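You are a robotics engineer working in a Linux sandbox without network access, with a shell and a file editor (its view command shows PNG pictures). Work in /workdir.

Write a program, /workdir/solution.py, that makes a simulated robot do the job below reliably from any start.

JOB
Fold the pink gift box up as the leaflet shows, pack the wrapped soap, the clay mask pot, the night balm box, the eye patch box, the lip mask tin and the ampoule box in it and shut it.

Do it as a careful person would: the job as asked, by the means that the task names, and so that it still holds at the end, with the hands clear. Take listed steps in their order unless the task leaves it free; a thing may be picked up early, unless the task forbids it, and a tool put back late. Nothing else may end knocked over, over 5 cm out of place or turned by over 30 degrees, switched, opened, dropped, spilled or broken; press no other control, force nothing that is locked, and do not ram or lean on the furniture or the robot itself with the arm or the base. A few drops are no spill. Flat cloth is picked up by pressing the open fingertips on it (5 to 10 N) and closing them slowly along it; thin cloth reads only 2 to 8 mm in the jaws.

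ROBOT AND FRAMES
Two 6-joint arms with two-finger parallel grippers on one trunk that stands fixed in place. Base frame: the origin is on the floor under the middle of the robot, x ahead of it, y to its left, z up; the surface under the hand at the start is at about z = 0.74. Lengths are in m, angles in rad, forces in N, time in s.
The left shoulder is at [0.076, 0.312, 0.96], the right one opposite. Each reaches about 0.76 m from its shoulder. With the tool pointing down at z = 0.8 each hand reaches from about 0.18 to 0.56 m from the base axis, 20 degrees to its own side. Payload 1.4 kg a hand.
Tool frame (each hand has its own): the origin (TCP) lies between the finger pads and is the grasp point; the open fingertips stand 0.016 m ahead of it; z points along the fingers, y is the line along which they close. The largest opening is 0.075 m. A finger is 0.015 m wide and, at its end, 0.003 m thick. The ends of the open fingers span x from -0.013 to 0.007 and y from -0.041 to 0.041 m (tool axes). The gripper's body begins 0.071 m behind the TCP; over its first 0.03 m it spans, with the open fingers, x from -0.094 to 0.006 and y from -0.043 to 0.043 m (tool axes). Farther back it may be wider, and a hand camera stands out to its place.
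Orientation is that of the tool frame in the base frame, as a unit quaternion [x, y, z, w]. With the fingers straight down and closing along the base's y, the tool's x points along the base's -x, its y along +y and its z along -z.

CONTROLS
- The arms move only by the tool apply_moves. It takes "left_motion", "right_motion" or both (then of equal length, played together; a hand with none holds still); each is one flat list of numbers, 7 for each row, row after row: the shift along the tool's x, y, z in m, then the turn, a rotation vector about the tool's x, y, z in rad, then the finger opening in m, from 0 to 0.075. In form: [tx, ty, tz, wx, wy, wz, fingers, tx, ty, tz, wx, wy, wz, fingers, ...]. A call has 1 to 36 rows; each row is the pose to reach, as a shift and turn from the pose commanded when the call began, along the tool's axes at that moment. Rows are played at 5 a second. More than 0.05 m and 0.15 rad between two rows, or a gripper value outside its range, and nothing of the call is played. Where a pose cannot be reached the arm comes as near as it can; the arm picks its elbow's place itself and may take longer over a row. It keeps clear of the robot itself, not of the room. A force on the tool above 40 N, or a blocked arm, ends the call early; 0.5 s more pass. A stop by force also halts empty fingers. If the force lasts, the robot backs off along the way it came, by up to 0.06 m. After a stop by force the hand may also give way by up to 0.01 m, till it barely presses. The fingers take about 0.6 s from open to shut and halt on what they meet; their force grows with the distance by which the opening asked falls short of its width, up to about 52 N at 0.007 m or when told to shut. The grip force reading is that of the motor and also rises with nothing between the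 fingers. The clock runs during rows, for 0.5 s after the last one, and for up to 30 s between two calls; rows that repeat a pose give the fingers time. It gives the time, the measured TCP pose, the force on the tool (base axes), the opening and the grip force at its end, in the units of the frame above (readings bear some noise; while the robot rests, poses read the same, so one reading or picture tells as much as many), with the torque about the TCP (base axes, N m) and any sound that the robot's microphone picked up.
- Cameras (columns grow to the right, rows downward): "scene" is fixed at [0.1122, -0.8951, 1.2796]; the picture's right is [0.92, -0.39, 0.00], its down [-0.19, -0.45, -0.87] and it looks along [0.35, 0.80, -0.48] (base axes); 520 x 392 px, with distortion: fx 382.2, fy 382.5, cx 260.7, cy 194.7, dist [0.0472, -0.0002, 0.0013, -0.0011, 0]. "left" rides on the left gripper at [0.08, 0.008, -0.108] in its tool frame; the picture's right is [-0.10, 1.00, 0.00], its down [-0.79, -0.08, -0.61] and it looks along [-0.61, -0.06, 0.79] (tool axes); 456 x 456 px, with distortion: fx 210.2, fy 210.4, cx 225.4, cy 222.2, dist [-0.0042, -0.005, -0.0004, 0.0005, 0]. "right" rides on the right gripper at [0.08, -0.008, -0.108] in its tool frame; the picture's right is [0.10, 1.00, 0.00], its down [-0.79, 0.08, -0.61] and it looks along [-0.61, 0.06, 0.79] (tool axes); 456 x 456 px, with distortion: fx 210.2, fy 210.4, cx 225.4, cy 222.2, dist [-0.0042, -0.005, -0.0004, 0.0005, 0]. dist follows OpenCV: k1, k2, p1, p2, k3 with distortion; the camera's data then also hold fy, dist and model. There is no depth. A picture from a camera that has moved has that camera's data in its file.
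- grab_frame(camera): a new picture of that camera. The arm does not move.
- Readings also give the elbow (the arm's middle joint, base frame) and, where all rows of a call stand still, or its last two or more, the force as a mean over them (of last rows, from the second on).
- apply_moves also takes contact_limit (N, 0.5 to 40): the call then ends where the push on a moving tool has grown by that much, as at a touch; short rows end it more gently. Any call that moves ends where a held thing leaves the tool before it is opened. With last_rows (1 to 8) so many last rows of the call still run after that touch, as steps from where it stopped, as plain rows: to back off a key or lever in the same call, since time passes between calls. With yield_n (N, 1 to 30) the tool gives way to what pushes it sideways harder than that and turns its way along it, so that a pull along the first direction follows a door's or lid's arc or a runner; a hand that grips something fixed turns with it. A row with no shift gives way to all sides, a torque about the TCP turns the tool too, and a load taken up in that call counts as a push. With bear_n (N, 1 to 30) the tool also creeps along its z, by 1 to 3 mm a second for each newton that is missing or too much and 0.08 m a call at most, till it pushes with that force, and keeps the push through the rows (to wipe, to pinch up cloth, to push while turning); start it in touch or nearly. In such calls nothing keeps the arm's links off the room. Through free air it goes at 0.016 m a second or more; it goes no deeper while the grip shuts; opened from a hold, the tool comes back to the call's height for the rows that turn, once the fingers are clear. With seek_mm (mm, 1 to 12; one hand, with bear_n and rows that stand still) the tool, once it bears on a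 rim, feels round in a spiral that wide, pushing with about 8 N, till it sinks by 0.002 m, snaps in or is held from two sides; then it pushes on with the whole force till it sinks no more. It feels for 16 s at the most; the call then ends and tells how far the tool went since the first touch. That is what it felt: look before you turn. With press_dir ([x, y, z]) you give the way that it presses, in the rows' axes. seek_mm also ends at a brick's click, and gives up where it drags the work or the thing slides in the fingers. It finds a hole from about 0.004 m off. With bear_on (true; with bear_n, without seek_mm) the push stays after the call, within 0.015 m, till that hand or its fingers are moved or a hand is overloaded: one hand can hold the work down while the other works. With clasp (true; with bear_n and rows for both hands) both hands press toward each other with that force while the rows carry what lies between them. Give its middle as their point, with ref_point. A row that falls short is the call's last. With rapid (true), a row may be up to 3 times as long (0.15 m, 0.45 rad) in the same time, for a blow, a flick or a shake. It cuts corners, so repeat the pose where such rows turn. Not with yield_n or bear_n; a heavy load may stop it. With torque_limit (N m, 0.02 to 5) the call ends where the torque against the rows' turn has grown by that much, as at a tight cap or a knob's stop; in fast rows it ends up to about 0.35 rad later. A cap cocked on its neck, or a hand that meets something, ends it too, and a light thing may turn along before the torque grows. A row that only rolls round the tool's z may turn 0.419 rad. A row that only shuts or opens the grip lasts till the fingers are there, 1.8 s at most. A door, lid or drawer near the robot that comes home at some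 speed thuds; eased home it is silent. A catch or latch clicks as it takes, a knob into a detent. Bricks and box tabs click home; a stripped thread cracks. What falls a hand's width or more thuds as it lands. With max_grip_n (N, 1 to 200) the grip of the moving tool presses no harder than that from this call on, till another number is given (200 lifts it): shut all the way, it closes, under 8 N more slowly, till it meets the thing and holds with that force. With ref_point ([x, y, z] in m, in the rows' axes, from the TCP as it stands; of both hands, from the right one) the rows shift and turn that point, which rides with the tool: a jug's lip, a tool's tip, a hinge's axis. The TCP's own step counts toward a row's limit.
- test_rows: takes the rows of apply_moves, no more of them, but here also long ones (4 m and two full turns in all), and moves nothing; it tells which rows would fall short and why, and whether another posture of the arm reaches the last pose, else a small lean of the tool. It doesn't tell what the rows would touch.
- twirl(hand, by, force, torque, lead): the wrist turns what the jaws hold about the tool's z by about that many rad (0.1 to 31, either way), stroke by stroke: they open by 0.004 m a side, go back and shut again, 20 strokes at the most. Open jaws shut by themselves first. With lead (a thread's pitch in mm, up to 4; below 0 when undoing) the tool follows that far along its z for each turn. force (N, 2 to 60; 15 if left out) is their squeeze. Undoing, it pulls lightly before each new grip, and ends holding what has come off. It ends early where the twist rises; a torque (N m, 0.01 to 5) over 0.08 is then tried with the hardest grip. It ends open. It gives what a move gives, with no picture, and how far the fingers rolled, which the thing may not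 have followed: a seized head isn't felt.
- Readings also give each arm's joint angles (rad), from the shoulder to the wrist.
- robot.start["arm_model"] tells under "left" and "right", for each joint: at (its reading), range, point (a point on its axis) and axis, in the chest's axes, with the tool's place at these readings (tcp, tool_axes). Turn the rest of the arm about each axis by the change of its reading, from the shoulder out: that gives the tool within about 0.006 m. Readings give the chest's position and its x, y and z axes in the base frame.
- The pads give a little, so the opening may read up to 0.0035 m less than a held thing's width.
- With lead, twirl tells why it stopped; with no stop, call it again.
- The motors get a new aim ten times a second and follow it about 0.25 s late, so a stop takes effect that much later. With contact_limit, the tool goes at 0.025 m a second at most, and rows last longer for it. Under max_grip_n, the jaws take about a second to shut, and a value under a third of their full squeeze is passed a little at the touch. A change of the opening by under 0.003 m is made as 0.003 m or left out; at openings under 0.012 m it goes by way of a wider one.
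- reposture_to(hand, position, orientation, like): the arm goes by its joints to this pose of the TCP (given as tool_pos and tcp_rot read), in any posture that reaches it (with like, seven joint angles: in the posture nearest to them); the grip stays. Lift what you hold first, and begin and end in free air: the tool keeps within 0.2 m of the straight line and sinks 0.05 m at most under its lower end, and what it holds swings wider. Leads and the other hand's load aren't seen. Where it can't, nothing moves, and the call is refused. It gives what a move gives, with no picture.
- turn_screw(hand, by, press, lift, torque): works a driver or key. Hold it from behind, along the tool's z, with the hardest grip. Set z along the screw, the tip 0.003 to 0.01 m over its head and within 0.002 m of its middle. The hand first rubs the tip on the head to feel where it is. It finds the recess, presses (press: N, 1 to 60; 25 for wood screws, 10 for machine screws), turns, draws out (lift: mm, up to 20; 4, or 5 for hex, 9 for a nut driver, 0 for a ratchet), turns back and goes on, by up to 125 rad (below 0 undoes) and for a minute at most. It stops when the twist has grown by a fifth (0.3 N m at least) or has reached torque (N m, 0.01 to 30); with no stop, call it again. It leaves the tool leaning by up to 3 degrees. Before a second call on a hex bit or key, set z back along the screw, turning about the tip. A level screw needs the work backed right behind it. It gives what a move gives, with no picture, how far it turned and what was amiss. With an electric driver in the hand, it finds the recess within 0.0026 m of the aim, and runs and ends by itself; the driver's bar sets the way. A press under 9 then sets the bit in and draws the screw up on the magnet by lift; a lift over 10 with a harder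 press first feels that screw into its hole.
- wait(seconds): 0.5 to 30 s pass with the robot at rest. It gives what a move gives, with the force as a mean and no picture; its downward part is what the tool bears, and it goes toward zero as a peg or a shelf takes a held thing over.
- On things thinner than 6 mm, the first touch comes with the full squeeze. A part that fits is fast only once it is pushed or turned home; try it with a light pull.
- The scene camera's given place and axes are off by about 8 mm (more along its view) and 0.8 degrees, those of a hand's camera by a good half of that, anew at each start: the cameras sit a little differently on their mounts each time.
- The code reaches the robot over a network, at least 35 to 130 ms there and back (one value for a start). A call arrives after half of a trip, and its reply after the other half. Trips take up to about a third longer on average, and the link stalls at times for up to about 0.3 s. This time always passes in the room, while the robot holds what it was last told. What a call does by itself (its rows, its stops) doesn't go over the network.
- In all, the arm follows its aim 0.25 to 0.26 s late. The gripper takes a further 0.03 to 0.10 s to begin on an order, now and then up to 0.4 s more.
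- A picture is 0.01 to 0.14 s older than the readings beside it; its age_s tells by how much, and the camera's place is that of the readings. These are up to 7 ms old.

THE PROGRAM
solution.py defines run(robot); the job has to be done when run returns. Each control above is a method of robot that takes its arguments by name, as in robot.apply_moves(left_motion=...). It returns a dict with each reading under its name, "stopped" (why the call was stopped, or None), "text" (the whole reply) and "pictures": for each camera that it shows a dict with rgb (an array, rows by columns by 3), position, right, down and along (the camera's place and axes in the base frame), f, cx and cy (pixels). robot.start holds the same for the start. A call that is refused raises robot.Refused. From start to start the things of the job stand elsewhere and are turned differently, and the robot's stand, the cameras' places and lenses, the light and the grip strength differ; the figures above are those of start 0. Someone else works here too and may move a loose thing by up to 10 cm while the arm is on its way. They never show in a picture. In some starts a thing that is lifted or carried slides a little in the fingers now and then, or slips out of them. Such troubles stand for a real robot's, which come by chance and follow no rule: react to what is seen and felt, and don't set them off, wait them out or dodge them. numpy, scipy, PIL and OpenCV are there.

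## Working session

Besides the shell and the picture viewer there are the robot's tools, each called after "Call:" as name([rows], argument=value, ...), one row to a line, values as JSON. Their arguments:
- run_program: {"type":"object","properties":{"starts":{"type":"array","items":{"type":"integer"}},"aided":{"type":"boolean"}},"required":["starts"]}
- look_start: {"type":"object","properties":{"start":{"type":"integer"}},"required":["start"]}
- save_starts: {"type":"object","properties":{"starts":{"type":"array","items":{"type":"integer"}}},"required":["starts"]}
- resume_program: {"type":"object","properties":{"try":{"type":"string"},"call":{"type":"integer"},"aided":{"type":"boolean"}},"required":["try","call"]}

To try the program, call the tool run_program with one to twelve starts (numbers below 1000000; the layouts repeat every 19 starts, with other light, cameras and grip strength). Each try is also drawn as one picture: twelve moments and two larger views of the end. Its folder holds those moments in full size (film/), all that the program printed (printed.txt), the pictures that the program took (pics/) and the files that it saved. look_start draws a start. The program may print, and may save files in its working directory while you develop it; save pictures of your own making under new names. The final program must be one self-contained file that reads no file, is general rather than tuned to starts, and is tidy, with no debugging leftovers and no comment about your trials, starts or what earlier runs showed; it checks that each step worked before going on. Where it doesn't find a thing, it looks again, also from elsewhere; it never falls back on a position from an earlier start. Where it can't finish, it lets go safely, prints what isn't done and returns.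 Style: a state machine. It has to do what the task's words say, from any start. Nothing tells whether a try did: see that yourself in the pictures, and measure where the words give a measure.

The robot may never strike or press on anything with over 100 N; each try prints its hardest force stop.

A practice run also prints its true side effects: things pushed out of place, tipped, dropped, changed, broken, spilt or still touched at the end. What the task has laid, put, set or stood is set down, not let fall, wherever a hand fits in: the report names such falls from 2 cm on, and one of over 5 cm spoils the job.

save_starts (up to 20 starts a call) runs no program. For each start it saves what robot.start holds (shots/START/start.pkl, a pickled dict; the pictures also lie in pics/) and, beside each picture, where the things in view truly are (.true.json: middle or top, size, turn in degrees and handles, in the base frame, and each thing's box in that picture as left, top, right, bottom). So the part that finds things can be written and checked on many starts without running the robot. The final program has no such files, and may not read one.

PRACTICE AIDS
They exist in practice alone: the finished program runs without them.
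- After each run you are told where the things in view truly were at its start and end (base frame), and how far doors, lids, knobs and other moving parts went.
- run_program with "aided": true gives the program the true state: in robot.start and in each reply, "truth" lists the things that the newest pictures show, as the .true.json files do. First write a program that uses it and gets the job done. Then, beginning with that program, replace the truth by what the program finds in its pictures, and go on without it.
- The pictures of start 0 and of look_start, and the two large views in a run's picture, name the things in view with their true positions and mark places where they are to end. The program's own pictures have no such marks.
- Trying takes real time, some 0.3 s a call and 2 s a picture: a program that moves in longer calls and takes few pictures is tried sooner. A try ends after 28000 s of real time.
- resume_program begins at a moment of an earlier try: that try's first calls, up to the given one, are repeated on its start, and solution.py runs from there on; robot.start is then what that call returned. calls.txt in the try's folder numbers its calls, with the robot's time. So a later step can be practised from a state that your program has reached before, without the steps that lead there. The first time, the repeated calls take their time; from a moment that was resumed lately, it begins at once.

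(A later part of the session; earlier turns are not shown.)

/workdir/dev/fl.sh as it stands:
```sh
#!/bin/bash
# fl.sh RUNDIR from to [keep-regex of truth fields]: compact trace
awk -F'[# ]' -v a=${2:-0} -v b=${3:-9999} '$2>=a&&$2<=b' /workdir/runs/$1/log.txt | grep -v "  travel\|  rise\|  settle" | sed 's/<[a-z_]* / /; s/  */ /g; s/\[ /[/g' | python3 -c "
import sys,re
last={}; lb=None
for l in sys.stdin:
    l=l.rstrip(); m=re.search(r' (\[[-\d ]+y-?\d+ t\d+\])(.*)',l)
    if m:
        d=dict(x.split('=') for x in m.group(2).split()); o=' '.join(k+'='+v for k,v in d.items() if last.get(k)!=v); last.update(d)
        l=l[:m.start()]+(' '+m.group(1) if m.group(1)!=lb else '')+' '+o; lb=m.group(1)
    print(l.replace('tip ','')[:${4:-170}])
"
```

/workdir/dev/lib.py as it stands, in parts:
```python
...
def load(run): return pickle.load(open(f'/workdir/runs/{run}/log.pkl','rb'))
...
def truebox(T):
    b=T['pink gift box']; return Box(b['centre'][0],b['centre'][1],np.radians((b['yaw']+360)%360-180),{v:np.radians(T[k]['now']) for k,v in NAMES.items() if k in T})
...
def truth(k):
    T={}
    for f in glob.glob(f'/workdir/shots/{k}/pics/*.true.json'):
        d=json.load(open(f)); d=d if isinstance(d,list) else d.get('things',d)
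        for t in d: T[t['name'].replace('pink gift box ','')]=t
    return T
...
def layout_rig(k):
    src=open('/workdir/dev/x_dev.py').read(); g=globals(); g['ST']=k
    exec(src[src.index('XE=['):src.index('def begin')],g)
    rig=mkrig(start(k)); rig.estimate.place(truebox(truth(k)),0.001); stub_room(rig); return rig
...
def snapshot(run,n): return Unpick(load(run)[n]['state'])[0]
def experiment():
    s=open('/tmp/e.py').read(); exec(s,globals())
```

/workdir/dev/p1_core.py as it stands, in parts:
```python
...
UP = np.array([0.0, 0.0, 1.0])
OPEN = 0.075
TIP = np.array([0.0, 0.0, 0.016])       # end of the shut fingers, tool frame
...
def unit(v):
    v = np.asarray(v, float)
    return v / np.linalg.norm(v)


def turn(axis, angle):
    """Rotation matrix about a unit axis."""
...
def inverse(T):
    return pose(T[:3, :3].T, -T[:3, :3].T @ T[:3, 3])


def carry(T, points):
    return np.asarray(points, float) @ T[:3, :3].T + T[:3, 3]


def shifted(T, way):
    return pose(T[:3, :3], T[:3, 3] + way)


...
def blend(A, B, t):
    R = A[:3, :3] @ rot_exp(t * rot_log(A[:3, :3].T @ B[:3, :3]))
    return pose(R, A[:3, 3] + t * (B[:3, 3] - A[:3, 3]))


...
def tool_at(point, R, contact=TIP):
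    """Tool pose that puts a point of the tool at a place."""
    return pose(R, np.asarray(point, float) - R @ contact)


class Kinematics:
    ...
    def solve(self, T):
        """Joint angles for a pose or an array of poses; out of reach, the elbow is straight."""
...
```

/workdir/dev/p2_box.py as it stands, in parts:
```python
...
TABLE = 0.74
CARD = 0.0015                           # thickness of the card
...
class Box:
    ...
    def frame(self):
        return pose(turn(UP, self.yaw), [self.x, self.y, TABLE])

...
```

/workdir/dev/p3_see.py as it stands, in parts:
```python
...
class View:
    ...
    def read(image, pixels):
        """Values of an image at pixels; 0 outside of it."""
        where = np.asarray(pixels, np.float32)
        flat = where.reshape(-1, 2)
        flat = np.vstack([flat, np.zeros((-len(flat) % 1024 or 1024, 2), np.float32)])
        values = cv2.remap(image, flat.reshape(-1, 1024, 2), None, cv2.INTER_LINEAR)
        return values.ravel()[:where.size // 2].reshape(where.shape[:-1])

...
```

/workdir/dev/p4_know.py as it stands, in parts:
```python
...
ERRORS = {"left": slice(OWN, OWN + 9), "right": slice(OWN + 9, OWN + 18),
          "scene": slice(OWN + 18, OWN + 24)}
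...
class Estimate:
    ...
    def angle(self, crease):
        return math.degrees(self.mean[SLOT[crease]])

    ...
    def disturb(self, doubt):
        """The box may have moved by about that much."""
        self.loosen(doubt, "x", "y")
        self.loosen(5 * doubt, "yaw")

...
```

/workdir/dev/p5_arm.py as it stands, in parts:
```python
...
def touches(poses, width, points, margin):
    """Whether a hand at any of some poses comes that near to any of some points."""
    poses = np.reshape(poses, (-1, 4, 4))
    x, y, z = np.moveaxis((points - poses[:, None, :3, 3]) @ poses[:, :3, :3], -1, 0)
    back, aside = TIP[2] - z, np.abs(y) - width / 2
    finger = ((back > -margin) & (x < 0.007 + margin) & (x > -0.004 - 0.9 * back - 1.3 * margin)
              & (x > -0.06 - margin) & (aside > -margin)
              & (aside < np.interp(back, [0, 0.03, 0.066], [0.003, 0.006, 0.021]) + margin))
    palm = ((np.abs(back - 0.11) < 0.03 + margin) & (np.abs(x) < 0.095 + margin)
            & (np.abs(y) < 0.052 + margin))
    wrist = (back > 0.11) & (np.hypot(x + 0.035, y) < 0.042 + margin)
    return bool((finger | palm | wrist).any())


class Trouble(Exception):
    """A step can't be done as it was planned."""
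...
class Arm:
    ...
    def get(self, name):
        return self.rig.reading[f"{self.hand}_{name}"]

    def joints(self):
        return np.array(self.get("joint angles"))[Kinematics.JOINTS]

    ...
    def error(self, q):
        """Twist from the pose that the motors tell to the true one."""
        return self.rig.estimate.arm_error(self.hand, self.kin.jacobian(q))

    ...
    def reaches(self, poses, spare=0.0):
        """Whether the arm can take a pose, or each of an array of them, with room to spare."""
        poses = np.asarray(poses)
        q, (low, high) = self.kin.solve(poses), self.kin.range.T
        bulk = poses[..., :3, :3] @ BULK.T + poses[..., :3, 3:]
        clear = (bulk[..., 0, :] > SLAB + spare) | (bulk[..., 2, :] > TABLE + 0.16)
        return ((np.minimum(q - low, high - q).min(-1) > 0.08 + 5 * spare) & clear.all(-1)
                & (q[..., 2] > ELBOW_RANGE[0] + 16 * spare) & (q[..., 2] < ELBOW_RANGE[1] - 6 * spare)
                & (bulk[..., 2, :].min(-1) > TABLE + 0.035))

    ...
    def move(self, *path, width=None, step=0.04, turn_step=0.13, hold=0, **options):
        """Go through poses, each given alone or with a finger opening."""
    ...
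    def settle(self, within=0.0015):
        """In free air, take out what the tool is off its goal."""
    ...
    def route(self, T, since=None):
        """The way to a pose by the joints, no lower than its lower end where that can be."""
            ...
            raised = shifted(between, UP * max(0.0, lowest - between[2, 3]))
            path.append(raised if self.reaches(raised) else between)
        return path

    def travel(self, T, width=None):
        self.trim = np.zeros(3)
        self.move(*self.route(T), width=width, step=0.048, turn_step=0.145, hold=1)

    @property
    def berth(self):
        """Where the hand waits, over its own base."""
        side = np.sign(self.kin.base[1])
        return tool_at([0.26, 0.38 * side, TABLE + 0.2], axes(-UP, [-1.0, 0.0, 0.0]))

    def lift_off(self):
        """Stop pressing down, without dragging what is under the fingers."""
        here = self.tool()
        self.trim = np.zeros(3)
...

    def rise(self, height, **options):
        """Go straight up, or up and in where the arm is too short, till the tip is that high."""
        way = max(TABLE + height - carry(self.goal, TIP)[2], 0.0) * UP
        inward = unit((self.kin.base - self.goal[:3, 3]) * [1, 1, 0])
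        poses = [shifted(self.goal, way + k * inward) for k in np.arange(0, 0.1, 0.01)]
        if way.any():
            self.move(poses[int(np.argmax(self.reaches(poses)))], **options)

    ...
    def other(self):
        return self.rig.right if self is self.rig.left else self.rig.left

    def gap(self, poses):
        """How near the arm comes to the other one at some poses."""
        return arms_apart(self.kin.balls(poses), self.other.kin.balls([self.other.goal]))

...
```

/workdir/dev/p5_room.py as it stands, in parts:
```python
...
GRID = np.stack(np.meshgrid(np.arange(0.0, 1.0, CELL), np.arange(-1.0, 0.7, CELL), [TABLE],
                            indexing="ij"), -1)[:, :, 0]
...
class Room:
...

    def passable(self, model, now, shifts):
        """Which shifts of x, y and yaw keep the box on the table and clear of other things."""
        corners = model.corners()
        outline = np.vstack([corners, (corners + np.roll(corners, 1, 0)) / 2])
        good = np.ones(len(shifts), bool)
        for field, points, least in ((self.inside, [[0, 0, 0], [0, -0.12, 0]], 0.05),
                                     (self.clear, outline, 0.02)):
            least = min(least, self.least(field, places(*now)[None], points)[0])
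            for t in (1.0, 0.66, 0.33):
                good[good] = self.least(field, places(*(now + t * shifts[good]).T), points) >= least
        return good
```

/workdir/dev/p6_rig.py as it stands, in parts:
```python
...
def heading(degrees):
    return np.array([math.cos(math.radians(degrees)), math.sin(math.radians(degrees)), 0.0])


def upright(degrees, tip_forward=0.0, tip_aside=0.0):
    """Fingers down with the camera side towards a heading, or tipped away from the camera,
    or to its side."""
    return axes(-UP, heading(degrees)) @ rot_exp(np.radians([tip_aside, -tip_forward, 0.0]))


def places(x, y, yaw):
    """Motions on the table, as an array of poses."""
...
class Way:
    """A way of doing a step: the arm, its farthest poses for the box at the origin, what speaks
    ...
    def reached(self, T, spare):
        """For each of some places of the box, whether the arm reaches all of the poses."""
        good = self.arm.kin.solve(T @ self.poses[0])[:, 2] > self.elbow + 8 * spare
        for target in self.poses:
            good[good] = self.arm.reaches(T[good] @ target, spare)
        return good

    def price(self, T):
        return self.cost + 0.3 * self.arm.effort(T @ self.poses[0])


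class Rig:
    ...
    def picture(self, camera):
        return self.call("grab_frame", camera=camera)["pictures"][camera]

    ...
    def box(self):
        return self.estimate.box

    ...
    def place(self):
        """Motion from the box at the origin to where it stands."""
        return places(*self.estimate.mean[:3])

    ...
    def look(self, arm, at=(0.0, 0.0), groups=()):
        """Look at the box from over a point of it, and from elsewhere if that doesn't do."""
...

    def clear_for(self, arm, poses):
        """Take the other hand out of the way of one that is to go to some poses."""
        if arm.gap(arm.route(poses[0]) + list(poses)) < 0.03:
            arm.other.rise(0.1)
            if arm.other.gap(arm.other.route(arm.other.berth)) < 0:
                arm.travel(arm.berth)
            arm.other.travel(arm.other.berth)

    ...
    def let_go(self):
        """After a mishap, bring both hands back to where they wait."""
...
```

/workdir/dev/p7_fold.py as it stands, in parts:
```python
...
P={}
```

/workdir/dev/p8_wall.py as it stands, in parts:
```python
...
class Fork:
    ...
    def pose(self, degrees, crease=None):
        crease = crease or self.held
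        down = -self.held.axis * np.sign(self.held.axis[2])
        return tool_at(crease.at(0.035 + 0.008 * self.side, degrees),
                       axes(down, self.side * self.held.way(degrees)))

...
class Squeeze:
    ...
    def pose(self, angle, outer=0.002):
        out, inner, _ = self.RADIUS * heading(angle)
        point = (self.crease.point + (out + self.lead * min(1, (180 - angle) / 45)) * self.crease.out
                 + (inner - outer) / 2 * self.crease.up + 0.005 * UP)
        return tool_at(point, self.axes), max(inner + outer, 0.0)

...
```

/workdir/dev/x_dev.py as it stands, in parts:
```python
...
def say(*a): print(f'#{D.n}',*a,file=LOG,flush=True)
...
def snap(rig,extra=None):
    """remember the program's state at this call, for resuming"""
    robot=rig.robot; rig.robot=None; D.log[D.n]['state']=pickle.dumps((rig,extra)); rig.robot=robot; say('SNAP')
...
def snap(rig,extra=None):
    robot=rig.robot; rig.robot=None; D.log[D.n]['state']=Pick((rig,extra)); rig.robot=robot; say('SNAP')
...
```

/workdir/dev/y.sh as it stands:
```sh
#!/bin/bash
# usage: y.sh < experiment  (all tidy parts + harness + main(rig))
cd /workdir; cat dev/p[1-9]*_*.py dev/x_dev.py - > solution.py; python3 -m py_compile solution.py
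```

Call:
resume_program(try="060_start5", call=715, aided=true)

```text
start 5: the program ran to its end; ended at 1153 s after 38 calls; force stops 0; side effects: none; picture: runs/061_start5/film.png
truly, at the start (base frame, m): pink gift box middle [0.446, -0.199, 0.741], turned 176.0 degrees; wrapped soap middle [0.505, 0.244, 0.755], turned -86.0 degrees; pink gift box inside top [0.446, -0.2, 0.742], turned 176.0 degrees; clay mask pot middle [0.52, 0.155, 0.755], turned -69.0 degrees; night balm box middle [0.599, 0.169, 0.755], turned -87.0 degrees; eye patch box middle [0.426, 0.231, 0.754], turned -77.0 degrees; lip mask tin middle [0.441, 0.142, 0.753], turned -90.0 degrees; ampoule box middle [0.584, 0.257, 0.753], turned -78.0 degrees; pink gift box right front ear middle [0.332, -0.089, 0.741], turned to -0.0 degrees (shut 90.0, open 0.0); pink gift box right side middle [0.324, -0.19, 0.741], turned to 0.0 degrees (shut 90.0, open 0.0); goods tray middle [0.512, 0.2, 0.747], turned -81.0 degrees; pink gift box inner wall middle [0.458, -0.042, 0.741], turned to -0.0 degrees (shut 90.0, open 0.0); pink gift box wall top middle [0.456, -0.07, 0.741], turned to -0.0 degrees (shut 90.0, open 0.0); pink gift box front wall middle [0.453, -0.099, 0.741], turned to -0.0 degrees (shut 90.0, open 0.0); pink gift box right back ear middle [0.317, -0.29, 0.741], turned to 0.0 degrees (shut 90.0, open 0.0); pink gift box back wall middle [0.438, -0.299, 0.741], turned to -0.0 degrees (shut 90.0, open 0.0)
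truly, at the end (base frame, m): pink gift box middle [0.353, -0.12, 0.741], turned -168.0 degrees; wrapped soap middle [0.505, 0.244, 0.755], turned -86.0 degrees; pink gift box inside top [0.353, -0.121, 0.742], turned -168.0 degrees; clay mask pot middle [0.52, 0.155, 0.755], turned -69.0 degrees; night balm box middle [0.599, 0.169, 0.755], turned -87.0 degrees; eye patch box middle [0.426, 0.231, 0.754], turned -77.0 degrees; lip mask tin middle [0.441, 0.142, 0.753], turned -90.0 degrees; ampoule box middle [0.584, 0.257, 0.753], turned -78.0 degrees; pink gift box wall top middle [0.338, -0.049, 0.793], turned to 81.9 degrees (shut 90.0, open 0.0); pink gift box inner wall middle [0.338, -0.052, 0.768], turned to 97.2 degrees (shut 90.0, open 0.0); pink gift box front wall middle [0.337, -0.047, 0.767], turned to 89.5 degrees (shut 90.0, open 0.0); pink gift box right side middle [0.26, -0.14, 0.767], turned to 90.3 degrees (shut 90.0, open 0.0); pink gift box right lid wing middle [0.3, -0.304, 0.829], turned to 93.7 degrees (shut 90.0, open 0.0); pink gift box right back ear middle [0.301, -0.202, 0.767], turned to 95.8 degrees (shut 90.0, open 0.0); pink gift box left side middle [0.448, -0.1, 0.767], turned to 88.8 degrees (shut 90.0, open 0.0); pink gift box left back ear middle [0.435, -0.174, 0.767], turned to 94.4 degrees (shut 90.0, open 0.0)
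truly, parts that move: pink gift box right front ear turns from 90 (shut) to 0 (open) degrees: -0 at the start, -0 to 90 on the way, 89.6 at the end; pink gift box right side turns from 90 (shut) to 0 (open) degrees: 0 at the start, 0 to 90.5 on the way, 90.3 at the end; pink gift box inner wall turns from 90 (shut) to 0 (open) degrees: -0 at the start, -0 to 97.2 on the way, 97.2 at the end; pink gift box wall top turns from 90 (shut) to 0 (open) degrees: -0 at the start, -0 to 82 on the way, 81.9 at the end; pink gift box front wall turns from 90 (shut) to 0 (open) degrees: -0 at the start, -0 to 90.5 on the way, 89.5 at the end; pink gift box right back ear turns from 90 (shut) to 0 (open) degrees: 0 at the start, 0 to 172 on the way, 95.8 at the end; pink gift box back wall turns from 90 (shut) to 0 (open) degrees: -0 at the start, -2.1 to 90.6 on the way, 34.5 at the end; pink gift box left side turns from 90 (shut) to 0 (open) degrees: 89.1 at the start, 88.8 to 89.1 on the way, 88.8 at the end
```

```bash
cd /workdir; d=$(ls runs | tail -1); echo $d; dev/fl.sh $d 715 800 | grep -v _run_code; ls runs/$d/pics
```

```text
061_start5
#715 ('far wing', 0) [0. 0.036 0.741] -0.0042575223432487624
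#718 touch l [349 -87 15] err [-1 2 2] w 0.0 g 40 F [-2 4 1] [356 -119 0 y13 t0] near=90 far=89 front=90 top=82 inner=97 nfe=90 nbe=96 fbe=94
#720 touch l [350 -89 5] err [1 0 2] w 0.0 g 39 F [0 0 5] 
#721 touch l [350 -89 4] err [1 0 4] w 0.0 g 39 F [3 -3 8] 
#722 bear l [348 -88 2] err [16 -6 14] w 0.0 g 40 F [0 -3 19] 
#725 LOOK good True 0.51 at 0.358 -0.126 13 err [2. -4.6 0.4] near 91/90 far 91/89 front 89/90 top 88/82 inner 88/97 flap 97/95 nw 97/94? fw 95/92 nfe 90/90? ffe 90/90? n
#729 S [91 -242 26] w 40 [-0. 0. 2.] back=-0.0? lid=-0.0 flap=94.7 nw=93.8? fw=92.3 top=82.0
#730 S [93 -243 24] w 2 [4. 0. 1.] back=-0.0? lid=0.0 flap=94.7 nw=93.8? fw=92.3 top=82.0
#730 SNAP
#731 S [94 -223 75] w 2 [-0. 0. -4.] back=-0.0? lid=-5.6 flap=94.7 nw=93.8? fw=92.1 top=82.0
#732 S [93 -186 119] w 2 [1. 0. -6.] back=-0.0? lid=-7.0 flap=94.7 nw=93.8? fw=92.2 top=82.0
#733 S [93 -137 147] w 1 [2. -1. -9.] back=66.9 lid=-12.6 flap=94.6 nw=93.8? fw=91.5 top=82.0
#734 S [94 -104 162] w 2 [-4. -6. -9.] back=90.5 lid=-36.0 flap=94.7 nw=93.8? fw=90.7 top=82.0
#735 S [90 -87 164] w 2 [-3. -6. -8.] back=90.6 lid=-23.9 flap=95.4 nw=93.8? fw=89.3 top=82.0
#736 S [90 -77 162] w 2 [-0. -11. -6.] back=89.8 lid=-16.6 flap=96.0 nw=93.8? fw=88.3 top=82.0
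#739 S [94 -85 159] w 2 [11. 3. -5.] back=89.2 lid=-19.2 flap=96.1 nw=93.7 fw=88.8 top=82.0
#740 S [96 -124 148] w 2 [10. 4. -1.] back=56.6 lid=9.2 flap=95.9 nw=93.7 fw=89.9 top=81.9
#741 S [95 -159 132] w 2 [-0. 2. 2.] back=40.7 lid=13.0 flap=95.8 nw=93.7 fw=91.3 top=81.9
#743 S [102 -170 179] w 15 [-0. 1. -2.] back=34.5 lid=-0.9 flap=95.5 nw=93.7 fw=91.3 top=81.9
#744 lift_off l [346 -89 13] err [0 0 -3] w 0.0 g 39 F [0 -1 -2] 
#745 unpin l [349 -92 79] err [3 -3 -3] w 0.0 g 40 F [0 -1 -3] 
#746 back_out l [347 -90 81] err [-3 2 3] w 19.9 g 0 F [-2 4 -2] 
#747 back_out l [349 -93 129] err [0 -1 0] w 19.9 g 0 F [1 -1 -2] 
#748 back_out r [484 -268 179] err [0 0 -1] w 35.6 g 0 F [6 1 0] 
#753 LOOK good True 0.47 at 0.352 -0.122 12 err [-1.4 -0.4 0.2] near 91/90 far 91/89 front 89/90 top 89/82 inner 88/97 back 37/34? lid -5/-1? flap 97/96? nw 97/94 fw 94/9
#753 SNAP
787_scene.json
787_scene.png
796_right.json
796_right.png
797_scene.json
797_scene.png
809_scene.json
809_scene.png
810_left.json
810_left.png
824_left.json
824_left.png
825_scene.json
825_scene.png
```

```bash
cd /workdir
cat > /tmp/t.py <<'E'
exec(open('/workdir/dev/lib.py').read())
XE=[.235,.28,.25,.2,.238,.229,.198,.226,.34,.24,.308,.244,.247,.25,.238,.34,.244,.247,.177]
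for k in range(19):
    T=truth(k); b=truebox(T); t=T['goods tray']
    o=f"{k:2d} xe {XE[k]:.2f} box {b.x:.2f} {b.y:.2f} {np.degrees(b.yaw):3.0f} tray {t['centre'][0]:.2f} {t['centre'][1]:.2f} {t['yaw']+90:3.0f} |"
    for n in ['eye patch box','wrapped soap','ampoule box','lip mask tin','clay mask pot','night balm box']:
        if n not in T: o+='    -    '; continue
        c=np.array(T[n]['centre'][:2])-[0.06,0.3]; o+=f" {np.hypot(*c):.2f}/{(T[n]['yaw']-np.degrees(np.arctan2(c[1],c[0]))+180)%180-90:3.0f}"
    print(o)
rig=layout_rig(0)
for z in (0.75,):
  for pitch in (0,10,20,30,40,45):
    for side in (180,0):
        r=np.arange(0.2,0.8,0.005); P=np.array([tool_at([0.06+x,0.3,z],upright(side,pitch*(1 if side==180 else -1))) for x in r]); ok=rig.left.reaches(P)
        print(pitch,side,r[ok].max() if ok.any() else None,end=' ; ')
E
python3 /tmp/t.py
```

```text
Traceback (most recent call last):
  File "/tmp/t.py", line 4, in <module>
    T=truth(k); b=truebox(T); t=T['goods tray']
                                ~^^^^^^^^^^^^^^
KeyError: 'goods tray'
```

```bash
cd /workdir; sed -i "s/t=T\['goods tray'\]/t=T.get('goods tray',dict(centre=[0,0],yaw=-90))/" /tmp/t.py; python3 /tmp/t.py
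```

```text
 0 xe 0.23 box 0.42 -0.20   4 tray 0.00 0.00   0 | 0.39/ 13 0.47/  2 0.55/  9 0.42/ 12 0.49/ 29 0.57/  9
 1 xe 0.28 box 0.42 -0.14   0 tray 0.56 0.17   2 | 0.43/ 18 0.50/  7 0.58/ 13 0.46/ 16 0.53/ 34 0.60/ 13
 2 xe 0.25 box 0.39 -0.14 -29 tray 0.00 0.00   0 | 0.37/ 16 0.45/  5 0.53/ 12 0.40/ 16 0.48/ 33 0.55/ 12
 3 xe 0.20 box 0.38 -0.29  20 tray 0.00 0.00   0 | 0.37/ 40 0.43/ 24 0.51/ 28 0.42/ 36 0.48/ 51 0.55/ 28
 4 xe 0.24 box 0.37 -0.27 -15 tray 0.00 0.00   0 | 0.42/ 22 0.50/ 10 0.58/ 16 0.46/ 20 0.53/ 36 0.60/ 15
 5 xe 0.23 box 0.45 -0.20  -4 tray 0.51 0.20   9 | 0.37/ 24 0.45/ 11 0.53/ 17 0.41/ 23 0.48/ 38 0.55/ 17
 6 xe 0.20 box 0.36 -0.24   1 tray 0.00 0.00   0 | 0.34/ 26 0.42/ 13 0.50/ 18 0.39/ 26 0.45/ 41 0.53/ 19
 7 xe 0.23 box 0.46 -0.31   5 tray 0.00 0.00   0 | 0.41/ 28 0.48/ 15 0.55/ 20 0.45/ 26 0.52/ 42 0.59/ 20
 8 xe 0.34 box 0.49 -0.12 -23 tray 0.00 0.00   0 | 0.49/ -1 0.57/ -9 0.65/ -1 0.49/ -3 0.57/ 17 0.65/ -2
 9 xe 0.24 box 0.41 -0.27  -7 tray 0.52 0.08  -8 | 0.42/ 19 0.50/  8 0.57/ 14 0.45/ 17 0.52/ 34 0.60/ 13
10 xe 0.31 box 0.43 -0.23 -14 tray 0.00 0.00   0 | 0.44/ 26 0.51/ 14 0.59/ 19 0.48/ 23 0.55/ 40 0.62/ 18
11 xe 0.24 box 0.40 -0.22  13 tray 0.00 0.00   0 | 0.40/ 24 0.47/ 12 0.55/ 17 0.43/ 22 0.50/ 38 0.58/ 17
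12 xe 0.25 box 0.40 -0.14  -6 tray 0.00 0.00   0 | 0.39/ 15 0.47/  5 0.55/ 11 0.42/ 15 0.49/ 32 0.57/ 11
13 xe 0.25 box 0.44 -0.24 -14 tray 0.00 0.00   0 | 0.39/ 27 0.47/ 14 0.54/ 19 0.43/ 25 0.50/ 41 0.57/ 19
14 xe 0.24 box 0.40 -0.09   1 tray 0.00 0.00   0 | 0.39/ -4 0.46/-11 0.54/ -2 0.38/ -3 0.46/ 17 0.54/ -2
15 xe 0.34 box 0.50 -0.23  -4 tray 0.00 0.00   0 | 0.50/  9 0.58/ -1 0.66/  7 0.52/  6 0.59/ 25 0.67/  5
16 xe 0.24 box 0.39 -0.27 -21 tray 0.00 0.00   0 | 0.41/ 37 0.48/ 22 0.56/ 27 0.47/ 33 0.53/ 48 0.60/ 26
17 xe 0.25 box 0.41 -0.18   0 tray 0.00 0.00   0 | 0.39/ 19 0.47/  7 0.55/ 14 0.42/ 18 0.50/ 35 0.57/ 13
18 xe 0.18 box 0.32 -0.26   4 tray 0.47 0.09 -10 | 0.37/ 19 0.45/  7 0.53/ 13 0.41/ 18 0.48/ 35 0.55/ 14
0 180 0.48000000000000026 ; 0 0 None ; 10 180 0.5250000000000004 ; 10 0 None ; 20 180 0.5700000000000003 ; 20 0 None ; 30 180 0.6150000000000004 ; 30 0 None ; 40 180 0.6550000000000005 ; 40 0 None ; 45 180 0.6750000000000005 ; 45 0 None ; 
```

```bash
cd /workdir; python3 - <<'E'
s=open('dev/p5_arm.py').read()
a=s.index('    def rise(self'); b=s.index('    @property\n    def other')
s=s[:a]+'''    def lifted(self, T, height):
        """A pose straight over another, or over it and in where the arm is too short, with the tip
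        at least that high."""
        way = max(TABLE + height - carry(T, TIP)[2], 0.0) * UP
        inward = unit((self.kin.base - T[:3, 3]) * [1, 1, 0])
        poses = [shifted(T, way + k * inward) for k in np.arange(0, 0.1, 0.01)]
        return poses[int(np.argmax(self.reaches(poses)))] if way.any() else T

    def rise(self, height):
        T = self.lifted(self.goal, height)
        if T is not self.goal:
            self.move(T)

'''+s[b:]
s=s.replace('''    palm = ((np.abs(back - 0.11) < 0.03 + margin) & (np.abs(x) < 0.095 + margin)
            & (np.abs(y) < 0.052 + margin))
''','''    palm = ((np.abs(back - 0.11) < 0.03 + margin) & (np.abs(x + 0.04) < 0.055 + margin)
            & (np.abs(y) < 0.052 + margin))
    camera = np.hypot(np.hypot(x - np.clip(x, 0, 0.08), y), back - 0.124) < 0.035 + margin
''').replace("(finger | palm | wrist)","(finger | palm | camera | wrist)")
open('dev/p5_arm.py','w').write(s)
s=open('dev/p6_rig.py').read()
a=s.index('    def clear_for'); b=s.index('    def join')
s=s[:a]+'''    def fly(self, arm, T, width=OPEN, height=0.1):
        """Bring a hand to a pose in free air, as high as it takes to pass over the box."""
        rims = self.box.rims()
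        for height in np.arange(height, 0.24, 0.04):
            since, over = arm.lifted(arm.goal, height), arm.lifted(T, height)
            if not touches(arm.route(over, since)[1:-1] or [over], OPEN, rims, 0.015):
                break
        arm.rise(height)
        arm.travel(over, width)
        if over is not T:
            arm.move(T)

    def clear_for(self, arm, poses):
        """Take the other hand out of the way of one that is to go to some poses."""
        if arm.gap(arm.route(poses[0]) + list(poses)) < 0.03:
            arm.other.rise(0.1)
            if arm.other.gap(arm.other.route(arm.other.berth)) < 0:
                self.fly(arm, arm.berth, arm.width)
            self.fly(arm.other, arm.other.berth)

    def reach(self, arm, T, width=OPEN):
        """Bring a hand to a pose over the box."""
        self.clear_for(arm, [T])
        self.fly(arm, T, width, 0.07)

'''+s[b:]
open('dev/p6_rig.py','w').write(s)
E
cat > dev/p9_pack.py <<'E'


# ---------------------------------------------------------------- packing

PINCH = np.array([-0.001, 0.0, 0.009])  # where the pads hold a thing, tool frame
CARRY = 0.075                           # height at which things are carried


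class Item:
    """A thing to pack: its size and its place in the box in mm, and where it was last seen, as
    the pose of the middle of its bottom."""

    def __init__(self, name, size, is_round, slot):
        self.name, self.size, self.is_round = name, np.array(size) / 1000, is_round
        self.slot, self.place = np.array([*slot, 0]) / 1000 + (TABLE + CARD) * UP, None
        corners = np.array([[1, 1, 0], [-1, 1, 0], [-1, -1, 0], [1, -1, 0]])
        ring = ([heading(a) for a in range(0, 360, 12)] if is_round
                else np.linspace(corners, np.roll(corners, 1, 0), 10).reshape(-1, 3))
        self.rim = (np.array(ring) / 2 + UP) * self.size

    def slots(self):
        """The ways that it may lie in the box at the origin, with its length along v."""
        step = 15 if self.is_round else 90 if self.size[0] == self.size[1] else 180
        return np.array([pose(turn(UP, math.radians(a)), self.slot) for a in range(90, 450, step)])

    def grips(self, arms):
        """The ways to take it from above; far off, the hand leans and takes its near end."""
        found = []
        for degrees in range(0, 360, 15 if self.is_round else 90):
            for pitch, near in ((0, 0), (10, 0), (20, 0), (30, 0), (37, 0), (40, 0.01), (43, 0.014)):
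                if not (near and self.is_round):
                    width = self.size[degrees % 180 == 0]
                    T = tool_at(near * heading(degrees) + (0.014 + 0.0001 * pitch) * UP,
                                upright(degrees, pitch), PINCH)
                    over = shifted(T, (CARRY - 0.005) * UP + 0.0005 * pitch * heading(degrees))
                    found += [Way(arm, [T, over], 0.05 * pitch + 50 * width, width=width)
                              for arm in arms]
        return found


def crowding(grip, T, points, play):
    """What speaks against a grip on a thing at some place, with points of other things round it."""
    poses = [blend(*(T @ grip.poses), t) for t in (0.0, 0.25, 0.5, 1.0)]
    near = [touches(poses, width, points, margin) for margin in (0.0, 0.003, 0.006)
            for width in [min(grip.width + play, OPEN)]]
    return np.inf if near[0] else 3.0 * near[1] + 1.0 * near[2]


def plan_carry(rig, item, items):
    """A grip and a goal for a thing: its place in the box or, if no one grip does for that, a
    place on the table from where it can be taken again."""
    rims = np.vstack([rig.box.rims()] + [carry(other.place, other.rim) for other in items
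                                         if other is not item and other.place is not None])
    grips, slots = item.grips(rig.arms.values()), rig.place @ item.slots()
    takes = {grip: grip.price(item.place) + crowding(grip, item.place, rims, 0.016)
             for grip in grips if grip.reached(item.place[None], 0.0)[0]}
    takes = {grip: cost for grip, cost in takes.items() if cost < np.inf}

    def puts(grips):
        found = [(crowding(grip, T, rims, 0.004), grip, T)
                 for grip in grips for T in slots[grip.reached(slots, 0.003)]]
        return [put for put in found if put[0] < np.inf]
    direct = puts(takes)
    if direct:
        return min(direct, key=lambda put: put[0] + takes[put[1]])[1:] + (True,)
    later = {grip for cost, grip, _ in puts(grips[:14] if item.is_round else grips)}
    if item.is_round:
        later = [grip for grip in grips if any(
            grip.arm is other.arm and grip.cost == other.cost for other in later)]
    spots = rig.room.spots(rims)
    spots = spots[np.any([grip.reached(spots, 0.012) for grip in later], 0)] if later else spots[:0]
    spots = spots[np.argsort(np.linalg.norm(spots[:, :2, 3] - [rig.box.x, rig.box.y + 0.1], axis=1))]
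    for grip in sorted(takes, key=takes.get):
        for T in spots[grip.reached(spots, 0.008)]:
            if crowding(grip, T, rims, 0.03) == 0:
                return grip, T, False
    raise Trouble(f"the {item.name} can't be brought to the box")


def take(rig, item, grip):
    arm, (T, over) = grip.arm, item.place @ grip.poses
    arm.move(blend(T, over, 0.35), width=min(grip.width + 0.02, OPEN), step=0.025, hold=1)
    arm.settle()
    arm.move(T, step=0.012, hold=1)
    arm.move(width=0, hold=2, max_grip_n=10)
    arm.move(blend(T, over, 0.3), over, step=0.02)


def put(rig, grip, goal):
    arm, (T, over) = grip.arm, goal @ grip.poses
    rig.reach(arm, over, 0.0)
    arm.move(blend(T, over, 0.4), step=0.025, hold=1)
    arm.settle()
    arm.move(T, step=0.012, hold=1)
    arm.move(width=grip.width + 0.005, hold=2, max_grip_n=200)
    arm.move(blend(T, over, 0.3), over, step=0.02)


def goods():
    return [Item("lip mask tin", (42, 42, 18), True, (0, 31)),
            Item("eye patch box", (56, 44, 20), False, (54, -31)),
            Item("clay mask pot", (46, 46, 22), True, (-55, 31)),
            Item("wrapped soap", (60, 42, 22), False, (-54, -31)),
            Item("night balm box", (46, 46, 22), False, (55, 31)),
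            Item("ampoule box", (60, 34, 18), False, (0, -31))]
E
python3 - <<'E'
s=open('/workdir/dev/p5_room.py').read()
s=s.replace('''    def passable(''','''    def spots(self, points):
        """Poses on the table for putting a small thing down, clear of some more points."""
        free = GRID[::4, ::4][(np.minimum(self.inside, self.clear - 0.015) > 0.045)[::4, ::4]]
        free = free[np.linalg.norm(free[:, None, :2] - points[::3, :2], axis=-1).min(1) > 0.07]
        return places(free[:, :1], free[:, 1:2], np.radians(np.arange(0, 360, 20))).reshape(
            -1, 4, 4) @ pose(p=TABLE * UP)

    def passable(''')
open('/workdir/dev/p5_room.py','w').write(s)
E
sed -i 's/self.size\[degrees % 180 == 0\]/self.size[int(degrees % 180 == 0)]/' dev/p9_pack.py
cat > /tmp/e.py <<'E'
RESUME=('061_start5',753)
def true_item(item):
    t=D.T[item.name]; item.place=pose(turn(UP,math.radians(t['yaw'])),[*t['centre'][:2],t['foot_top_z'][0]])
def main(rig,extra):
    items=goods()
    for it in items: true_item(it)
    for it in items:
        for k in range(2):
            true_item(it); grip,goal,final=plan_carry(rig,it,items); arm=grip.arm
            say(it.name,arm.hand,grip.cost,final,goal[:3,3])
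            rig.reach(arm,it.place@grip.poses[1]); rig.picture(arm.hand); take(rig,it,grip); say('w',arm.get('gripper_width'))
            put(rig,grip,goal); it.place=goal; rig.picture(arm.hand); t=D.T[it.name]; say('off',(np.array(t['centre'][:2])-goal[:2,3])*1000,t['yaw']-np.degrees(np.arctan2(goal[1,0],goal[0,0])),t['tilt'],t['foot_top_z'])
            if final: break
    rig.let_go(); rig.estimate.disturb(0.005); rig.look(rig.left,(0,0.0)); snap(rig,1)
E
cat > /tmp/t.py <<'E'
exec(open('/workdir/dev/lib.py').read()); experiment()
rig=snapshot('061_start5',753); T=load('061_start5')[753]['T']
class D: T=T
items=goods()
for it in items: true_item(it)
for it in items:
    for k in range(3):
        t=time.time(); grip,goal,final=plan_carry(rig,it,items); P=goal@grip.poses[0]
        print(it.name,grip.arm.hand,grip.width,'pitch',np.degrees(np.arccos(-P[2,2])).round(),'cam',np.degrees(np.arctan2(P[1,0],P[0,0])).round(),final,goal[:3,3],round(time.time()-t,1)); it.place=goal
        if final: break
E
python3 /tmp/t.py
```

```text
lip mask tin left 0.042 pitch 0.0 cam 57.0 True [ 0.345 -0.092  0.741] 0.7
eye patch box left 0.044 pitch 0.0 cam -120.0 False [0.32 0.02 0.74] 0.1
eye patch box right 0.044 pitch 0.0 cam -78.0 True [ 0.411 -0.141  0.741] 0.0
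clay mask pot left 0.046 pitch 0.0 cam 147.0 True [ 0.292 -0.104  0.741] 0.5
wrapped soap left 0.042 pitch 20.0 cam 102.0 True [ 0.306 -0.164  0.741] 0.0
night balm box left 0.046 pitch 20.0 cam 102.0 True [ 0.399 -0.08   0.741] 0.0
ampoule box left 0.034 pitch 20.0 cam 102.0 True [ 0.359 -0.153  0.741] 0.0
```

```bash
cd /workdir; dev/y.sh < /tmp/e.py
```

```text
(no output)
```

Call:
resume_program(try="061_start5", call=753, aided=true)

```text
start 5: the program ran to its end; ended at 1324 s after 100 calls; force stops 0; side effects: none; picture: runs/062_start5/film.png
truly, at the start (base frame, m): pink gift box middle [0.446, -0.199, 0.741], turned 176.0 degrees; wrapped soap middle [0.505, 0.244, 0.755], turned -86.0 degrees; pink gift box inside top [0.446, -0.2, 0.742], turned 176.0 degrees; clay mask pot middle [0.52, 0.155, 0.755], turned -69.0 degrees; night balm box middle [0.599, 0.169, 0.755], turned -87.0 degrees; eye patch box middle [0.426, 0.231, 0.754], turned -77.0 degrees; lip mask tin middle [0.441, 0.142, 0.753], turned -90.0 degrees; ampoule box middle [0.584, 0.257, 0.753], turned -78.0 degrees; pink gift box right front ear middle [0.332, -0.089, 0.741], turned to -0.0 degrees (shut 90.0, open 0.0); pink gift box right side middle [0.324, -0.19, 0.741], turned to 0.0 degrees (shut 90.0, open 0.0); goods tray middle [0.512, 0.2, 0.747], turned -81.0 degrees; pink gift box inner wall middle [0.458, -0.042, 0.741], turned to -0.0 degrees (shut 90.0, open 0.0); pink gift box wall top middle [0.456, -0.07, 0.741], turned to -0.0 degrees (shut 90.0, open 0.0); pink gift box front wall middle [0.453, -0.099, 0.741], turned to -0.0 degrees (shut 90.0, open 0.0); pink gift box right back ear middle [0.317, -0.29, 0.741], turned to 0.0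 degrees (shut 90.0, open 0.0); pink gift box back wall middle [0.438, -0.299, 0.741], turned to -0.0 degrees (shut 90.0, open 0.0)
truly, at the end (base frame, m): pink gift box middle [0.358, -0.116, 0.741], turned -168.0 degrees; wrapped soap middle [0.315, -0.161, 0.753], turned 103.0 degrees; pink gift box inside top [0.359, -0.117, 0.742], turned -168.0 degrees; clay mask pot middle [0.298, -0.098, 0.753], turned 162.0 degrees; night balm box middle [0.403, -0.062, 0.753], turned -168.0 degrees; eye patch box middle [0.413, -0.135, 0.752], turned 103.0 degrees; lip mask tin middle [0.35, -0.083, 0.751], turned -155.0 degrees; ampoule box middle [0.584, 0.257, 0.753], turned -78.0 degrees; goods tray middle [0.513, 0.2, 0.747], turned -81.0 degrees; pink gift box right lid wing middle [0.305, -0.3, 0.828], turned to 93.7 degrees (shut 90.0, open 0.0); pink gift box lid flap middle [0.405, -0.334, 0.865], turned to 95.4 degrees (shut 90.0, open 0.0); pink gift box lid middle [0.395, -0.289, 0.809], turned to -1.1 degrees (shut 90.0, open 0.0); pink gift box right back ear middle [0.306, -0.198, 0.767], turned to 95.8 degrees (shut 90.0, open 0.0); pink gift box left lid wing middle [0.484, -0.262, 0.828], turned to 91.3 degrees (shut 90.0, open 0.0); pink gift box back wall middle [0.379, -0.21, 0.756], turned to 34.1 degrees (shut 90.0, open 0.0); pink gift box right side middle [0.265, -0.136, 0.767], turned to 90.3 degrees (shut 90.0, open 0.0)
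truly, parts that move: pink gift box right front ear turns from 90 (shut) to 0 (open) degrees: -0 at the start, -0 to 89.6 on the way, 89.6 at the end; pink gift box right side turns from 90 (shut) to 0 (open) degrees: 0 at the start, 0 to 90.3 on the way, 90.3 at the end; pink gift box inner wall turns from 90 (shut) to 0 (open) degrees: -0 at the start, -0 to 97.2 on the way, 97.2 at the end; pink gift box wall top turns from 90 (shut) to 0 (open) degrees: -0 at the start, -0 to 82 on the way, 81.9 at the end; pink gift box front wall turns from 90 (shut) to 0 (open) degrees: -0 at the start, -0 to 89.5 on the way, 89.5 at the end; pink gift box right back ear turns from 90 (shut) to 0 (open) degrees: 0 at the start, 0 to 95.8 on the way, 95.8 at the end; pink gift box back wall turns from 90 (shut) to 0 (open) degrees: -0 at the start, -0 to 90.6 on the way, 34.1 at the end; pink gift box left back ear turns from 90 (shut) to 0 (open) degrees: 94.5 at the start, 94.3 to 94.5 on the way, 94.3 at the end
```

```bash
cd /workdir; d=$(ls runs | tail -1); echo $d; grep -v " tip \[" runs/$d/log.txt | cut -c1-150; dev/fl.sh $d 753 900 | grep "take\|put" | cut -c1-100 | awk 'NR%4==0' | head -20
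```

```text
062_start5
#753 lip mask tin left 2.1 True [ 0.345 -0.092  0.741]
#761 w 0.0406
#769 off [7.552 7.063] -0.2413860735580613 0 [0.742, 0.76]
#769 eye patch box left 2.1999999999999997 False [0.32 0.02 0.74]
#777 w 0.0434
#785 off [ 7. -5.] 7.105427357601002e-15 0 [0.74, 0.76]
#785 eye patch box right 2.1999999999999997 True [ 0.411 -0.141  0.741]
#795 w 0.0431
#802 off [-2.366  3.203] 0.7586139264419387 0 [0.742, 0.762]
#802 clay mask pot left 2.3 True [ 0.292 -0.104  0.741]
#810 w 0.0448
#821 off [3.301 2.724] -1.2413860735580613 0 [0.742, 0.764]
#821 wrapped soap left 3.1 True [ 0.306 -0.164  0.741]
#829 w 0.0417
#837 off [ 5.178 -0.897] 0.7586139264419387 0 [0.742, 0.764]
#837 night balm box left 3.3 True [ 0.399 -0.08   0.741]
#845 w 0.0451
#852 off [ 3.802 18.401] -0.2413860735580613 0 [0.742, 0.764]
#852 ampoule box left 2.7 True [ 0.359 -0.153  0.741]
#853 SHORT n: row 16 (row 16: joint 4 at its end (1 is at the shoulder); short by 0.012 m and 0.0 rad)
#853 TROUBLE the left hand was stopped: out of reach
#761 take l [445 141 76] err [5 -2 -5] w 40.6 g 11 F [1 -1 -3] 
#768 put l [347 -92 73] err [1 -1 -5] w 46.8 g 0 F [-2 2 -1] 
#777 take l [430 232 77] err [5 0 -4] w 43.4 g 8 F [0 0 -3] 
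#784 put l [323 16 74] err [4 -3 -3] w 49.3 g 0 F [0 0 -3] 
#795 take r [327 16 72] err [1 1 -5] w 43.1 g 13 F [1 1 -2] 
#801 put r [414 -142 74] err [3 0 -4] w 49.0 g 0 F [1 0 -2] 
#810 take l [523 155 74] err [3 0 -7] w 44.8 g 12 F [1 1 -3] 
#820 put l [293 -105 74] err [2 -2 -5] w 50.7 g 0 F [0 0 -2] 
#829 take l [510 235 77] err [4 0 -6] w 41.7 g 10 F [0 1 -3] 
#836 put l [305 -160 76] err [1 -4 -5] w 46.8 g 0 F [2 -3 -2] 
#845 take l [592 169 77] err [2 1 -6] w 45.1 g 12 F [3 0 -2] 
#851 put l [400 -74 75] err [2 -2 -5] w 51.5 g 0 F [0 0 -2] 
```

```bash
cd /workdir; cat > /tmp/t.py <<'E'
exec(open('/workdir/dev/lib.py').read())
rig=snapshot('061_start5',753); L=load('062_start5')
print(rig.left.kin.range.T, np.degrees(np.angle(rig.left.kin.links[1]/rig.left.kin.links[0])), abs(rig.left.kin.links))
print(rig.estimate.mean[ERRORS['left']],rig.estimate.mean[ERRORS['right']])
print(L[853]['last']['left_joint angles']); print(L[853]['last']['text'][:700])
r=np.arange(0.44,0.53,0.005); P=np.array([tool_at([0.06+x,0.3,0.75],upright(180,0)) for x in r]); print(np.c_[r,rig.left.kin.solve(P)[:,1:4]].T)
E
python3 /tmp/t.py
```

```text
[[-2.583 -1.536  0.035 -1.536  0.035 -2.059]
 [ 3.019  2.059  3.054  1.536  3.107  2.059]] 76.27369399278382 [0.264 0.252 0.074]
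[ 0.009  0.001  0.004 -0.026  0.038 -0.005 -0.011 -0.001  0.003] [-0.001 -0.003  0.001 -0.041  0.028 -0.087 -0.007  0.002  0.001]
[0.038, 1.304, 0.0, 0.269, 1.484, 1.223, -1.285]
time: 1323.7
left_tool_pos: [0.5872, 0.2632, 0.8445]
left_tcp_rot: [0.61, 0.773, -0.115, 0.135]
left_force: [-2.0, 0.4, 1.6]
left_ft_torque: [0.06, -0.05, 0.02]
left_gripper_width: 0.075
left_grip_force: 0.1
left_joint angles: [0.038, 1.304, 0.0, 0.269, 1.484, 1.223, -1.285]
left_elbow: [0.3341, 0.2899, 1.0299]
left hand out of reach, approached as far as the arm can: row 16 (row 16: joint 4 at its end (1 is at the shoulder); short by 0.012 m and 0.0 rad)
right_tool_pos: [0.2615, -0.3746, 0.959]
right_tcp_rot: [0.033, 0.999, 0.012, -0.012]
right_force: [0.4, 0.2, -0.2]
right_ft_torque: [-0.05, -0.01, 0.05]
right_gripper_width: 0.075
right_grip_force: 0.1
right_joint angles: [-0.316, -0.024, 
[[0.44  0.445 0.45  0.455 0.46  0.465 0.47  0.475 0.48  0.485 0.49  0.495 0.5   0.505 0.51  0.515 0.52  0.525 0.53 ]
 [1.038 1.061 1.086 1.112 1.14  1.17  1.203 1.24  1.284 1.34  1.449 1.482 1.482 1.483 1.484 1.485 1.486 1.486 1.487]
 [1.128 1.082 1.033 0.982 0.926 0.867 0.801 0.726 0.638 0.525 0.304 0.24  0.24  0.24  0.24  0.24  0.24  0.24  0.24 ]
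 [0.976 0.999 1.022 1.048 1.075 1.105 1.138 1.175 1.219 1.276 1.388 1.42  1.42  1.419 1.418 1.417 1.416 1.416 1.415]]
```

```bash
cd /workdir; python3 - <<'E'
s=open('dev/p5_arm.py').read()
s=s.replace('''        poses = np.asarray(poses)
        q, (low, high) = self.kin.solve(poses), self.kin.range.T
''','''        poses, error = np.asarray(poses), self.rig.estimate.mean[ERRORS[self.hand]]
        q = self.kin.solve(poses - pose(p=error[6:]) + np.eye(4)) - error[:6]
        low, high = self.kin.range.T
''')
s=s.replace('''        return poses[int(np.argmax(self.reaches(poses)))] if way.any() else T
''','''        good = self.reaches(poses)
        return poses[int(np.argmax(good))] if way.any() and good.any() else T
''')
open('dev/p5_arm.py','w').write(s)
E
cat > /tmp/e.py <<'E'
RESUME=('062_start5',852,753)
def true_item(item):
    t=D.T[item.name]; item.place=pose(turn(UP,math.radians(t['yaw'])),[*t['centre'][:2],t['foot_top_z'][0]])
def main(rig,extra):
    items=goods()
    for it in items: true_item(it)
    for it in items[4:]:
        for k in range(2):
            true_item(it)
            if it.name[0]=='n':
                grip=[g for g in it.grips([rig.left]) if g.reached(it.place[None],0)[0] and (it.place@g.poses[0])[1,0]>0.9][0]; goal=shifted(it.place,[0.004,-0.018,0]); final=True
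            else: grip,goal,final=plan_carry(rig,it,items)
            arm=grip.arm
            say(it.name,arm.hand,grip.cost,final,goal[:3,3])
            rig.reach(arm,it.place@grip.poses[1],0.06); rig.picture(arm.hand); take(rig,it,grip); say('w',arm.get('gripper_width'))
            put(rig,grip,goal); it.place=goal; rig.picture(arm.hand); t=D.T[it.name]; say('off',(np.array(t['centre'][:2])-goal[:2,3])*1000,t['yaw']-np.degrees(np.arctan2(goal[1,0],goal[0,0])),t['tilt'],t['foot_top_z'])
            if final: break
    rig.let_go(); rig.estimate.disturb(0.005); rig.look(rig.left,(0,0.0)); snap(rig,1)
    for it in items: say(it.name,carry(inverse(truebox().frame()),D.T[it.name]['centre'])*1000+[0,2,0])
E
dev/y.sh < /tmp/e.py
```

```text
(no output)
```

Call:
resume_program(try="062_start5", call=852, aided=true)

```text
start 5: the program ran to its end; ended at 1379 s after 38 calls; force stops 0; side effects: none; picture: runs/063_start5/film.png
truly, at the start (base frame, m): pink gift box middle [0.446, -0.199, 0.741], turned 176.0 degrees; wrapped soap middle [0.505, 0.244, 0.755], turned -86.0 degrees; pink gift box inside top [0.446, -0.2, 0.742], turned 176.0 degrees; clay mask pot middle [0.52, 0.155, 0.755], turned -69.0 degrees; night balm box middle [0.599, 0.169, 0.755], turned -87.0 degrees; eye patch box middle [0.426, 0.231, 0.754], turned -77.0 degrees; lip mask tin middle [0.441, 0.142, 0.753], turned -90.0 degrees; ampoule box middle [0.584, 0.257, 0.753], turned -78.0 degrees; pink gift box right front ear middle [0.332, -0.089, 0.741], turned to -0.0 degrees (shut 90.0, open 0.0); pink gift box right side middle [0.324, -0.19, 0.741], turned to 0.0 degrees (shut 90.0, open 0.0); goods tray middle [0.512, 0.2, 0.747], turned -81.0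 degrees; pink gift box inner wall middle [0.458, -0.042, 0.741], turned to -0.0 degrees (shut 90.0, open 0.0); pink gift box wall top middle [0.456, -0.07, 0.741], turned to -0.0 degrees (shut 90.0, open 0.0); pink gift box front wall middle [0.453, -0.099, 0.741], turned to -0.0 degrees (shut 90.0, open 0.0); pink gift box right back ear middle [0.317, -0.29, 0.741], turned to 0.0 degrees (shut 90.0, open 0.0); pink gift box back wall middle [0.438, -0.299, 0.741], turned to -0.0 degrees (shut 90.0, open 0.0)
truly, at the end (base frame, m): pink gift box middle [0.365, -0.124, 0.741], turned -169.0 degrees; wrapped soap middle [0.319, -0.161, 0.753], turned 102.0 degrees; pink gift box inside top [0.365, -0.125, 0.742], turned -169.0 degrees; clay mask pot middle [0.305, -0.101, 0.753], turned 160.0 degrees; night balm box middle [0.409, -0.083, 0.753], turned -168.0 degrees; eye patch box middle [0.418, -0.142, 0.752], turned 101.0 degrees; lip mask tin middle [0.349, -0.09, 0.751], turned -156.0 degrees; ampoule box middle [0.516, 0.208, 0.753], turned -79.0 degrees; pink gift box wall top middle [0.351, -0.052, 0.793], turned to 81.9 degrees (shut 90.0, open 0.0); pink gift box inner wall middle [0.352, -0.055, 0.768], turned to 97.2 degrees (shut 90.0, open 0.0); pink gift box front wall middle [0.351, -0.05, 0.767], turned to 89.5 degrees (shut 90.0, open 0.0); pink gift box right lid wing middle [0.307, -0.308, 0.827], turned to 93.6 degrees (shut 90.0, open 0.0); pink gift box right side middle [0.271, -0.141, 0.767], turned to 90.2 degrees (shut 90.0, open 0.0); pink gift box lid flap middle [0.406, -0.344, 0.863], turned to 95.3 degrees (shut 90.0, open 0.0); pink gift box left side middle [0.46, -0.106, 0.767], turned to 88.7 degrees (shut 90.0, open 0.0);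 pink gift box right back ear middle [0.311, -0.209, 0.767], turned to 86.9 degrees (shut 90.0, open 0.0)
truly, parts that move: pink gift box right front ear turns from 90 (shut) to 0 (open) degrees: -0 at the start, -0 to 89.6 on the way, 89.6 at the end; pink gift box right side turns from 90 (shut) to 0 (open) degrees: 0 at the start, 0 to 90.3 on the way, 90.2 at the end; pink gift box inner wall turns from 90 (shut) to 0 (open) degrees: -0 at the start, -0 to 97.2 on the way, 97.2 at the end; pink gift box wall top turns from 90 (shut) to 0 (open) degrees: -0 at the start, -0 to 81.9 on the way, 81.9 at the end; pink gift box front wall turns from 90 (shut) to 0 (open) degrees: -0 at the start, -0 to 89.5 on the way, 89.5 at the end; pink gift box right back ear turns from 90 (shut) to 0 (open) degrees: 0 at the start, 0 to 95.8 on the way, 86.9 at the end; pink gift box back wall turns from 90 (shut) to 0 (open) degrees: -0 at the start, -0 to 34.5 on the way, 33.7 at the end; pink gift box right lid wing turns from 90 (shut) to 0 (open) degrees: 93.7 at the start, 93.6 to 93.7 on the way, 93.6 at the end
```

```bash
cd /workdir; d=$(ls runs | tail -1); echo $d; grep -v " tip \[" runs/$d/log.txt | cut -c1-150; ls runs/$d/pics/*.png
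```

```text
063_start5
#852 night balm box left 2.8 True [ 0.407 -0.08   0.742]
#859 w 0.0454
#867 off [3. 4.] -2.0 0 [0.742, 0.764]
#867 ampoule box left 5.0 True [ 0.365 -0.148  0.741]
#874 w 0.0
#882 off [151.139 356.279] -0.9999999999999858 0 [0.744, 0.762]
#890 LOOK good True 0.42 at 0.361 -0.124 11 err [-4.1  2.2 -0.1] near 92/90 far 91/89 front 89/90 top 82/82 inner 97/97 back 34/34? flap 96/95 nw 94/9
#890 SNAP
#890 lip mask tin [-9.219 38.428 11.   ]
#890 eye patch box [ 48.592 -25.782  12.   ]
#890 clay mask pot [-54.509  36.026  13.   ]
#890 wrapped soap [-52.215 -25.543  13.   ]
#890 night balm box [51.015 33.851 13.   ]
#890 ampoule box [211.574 299.088  13.   ]
runs/063_start5/pics/931_left.png
runs/063_start5/pics/933_left.png
runs/063_start5/pics/946_left.png
runs/063_start5/pics/948_left.png
runs/063_start5/pics/962_left.png
runs/063_start5/pics/969_left.png
runs/063_start5/pics/970_scene.png
```

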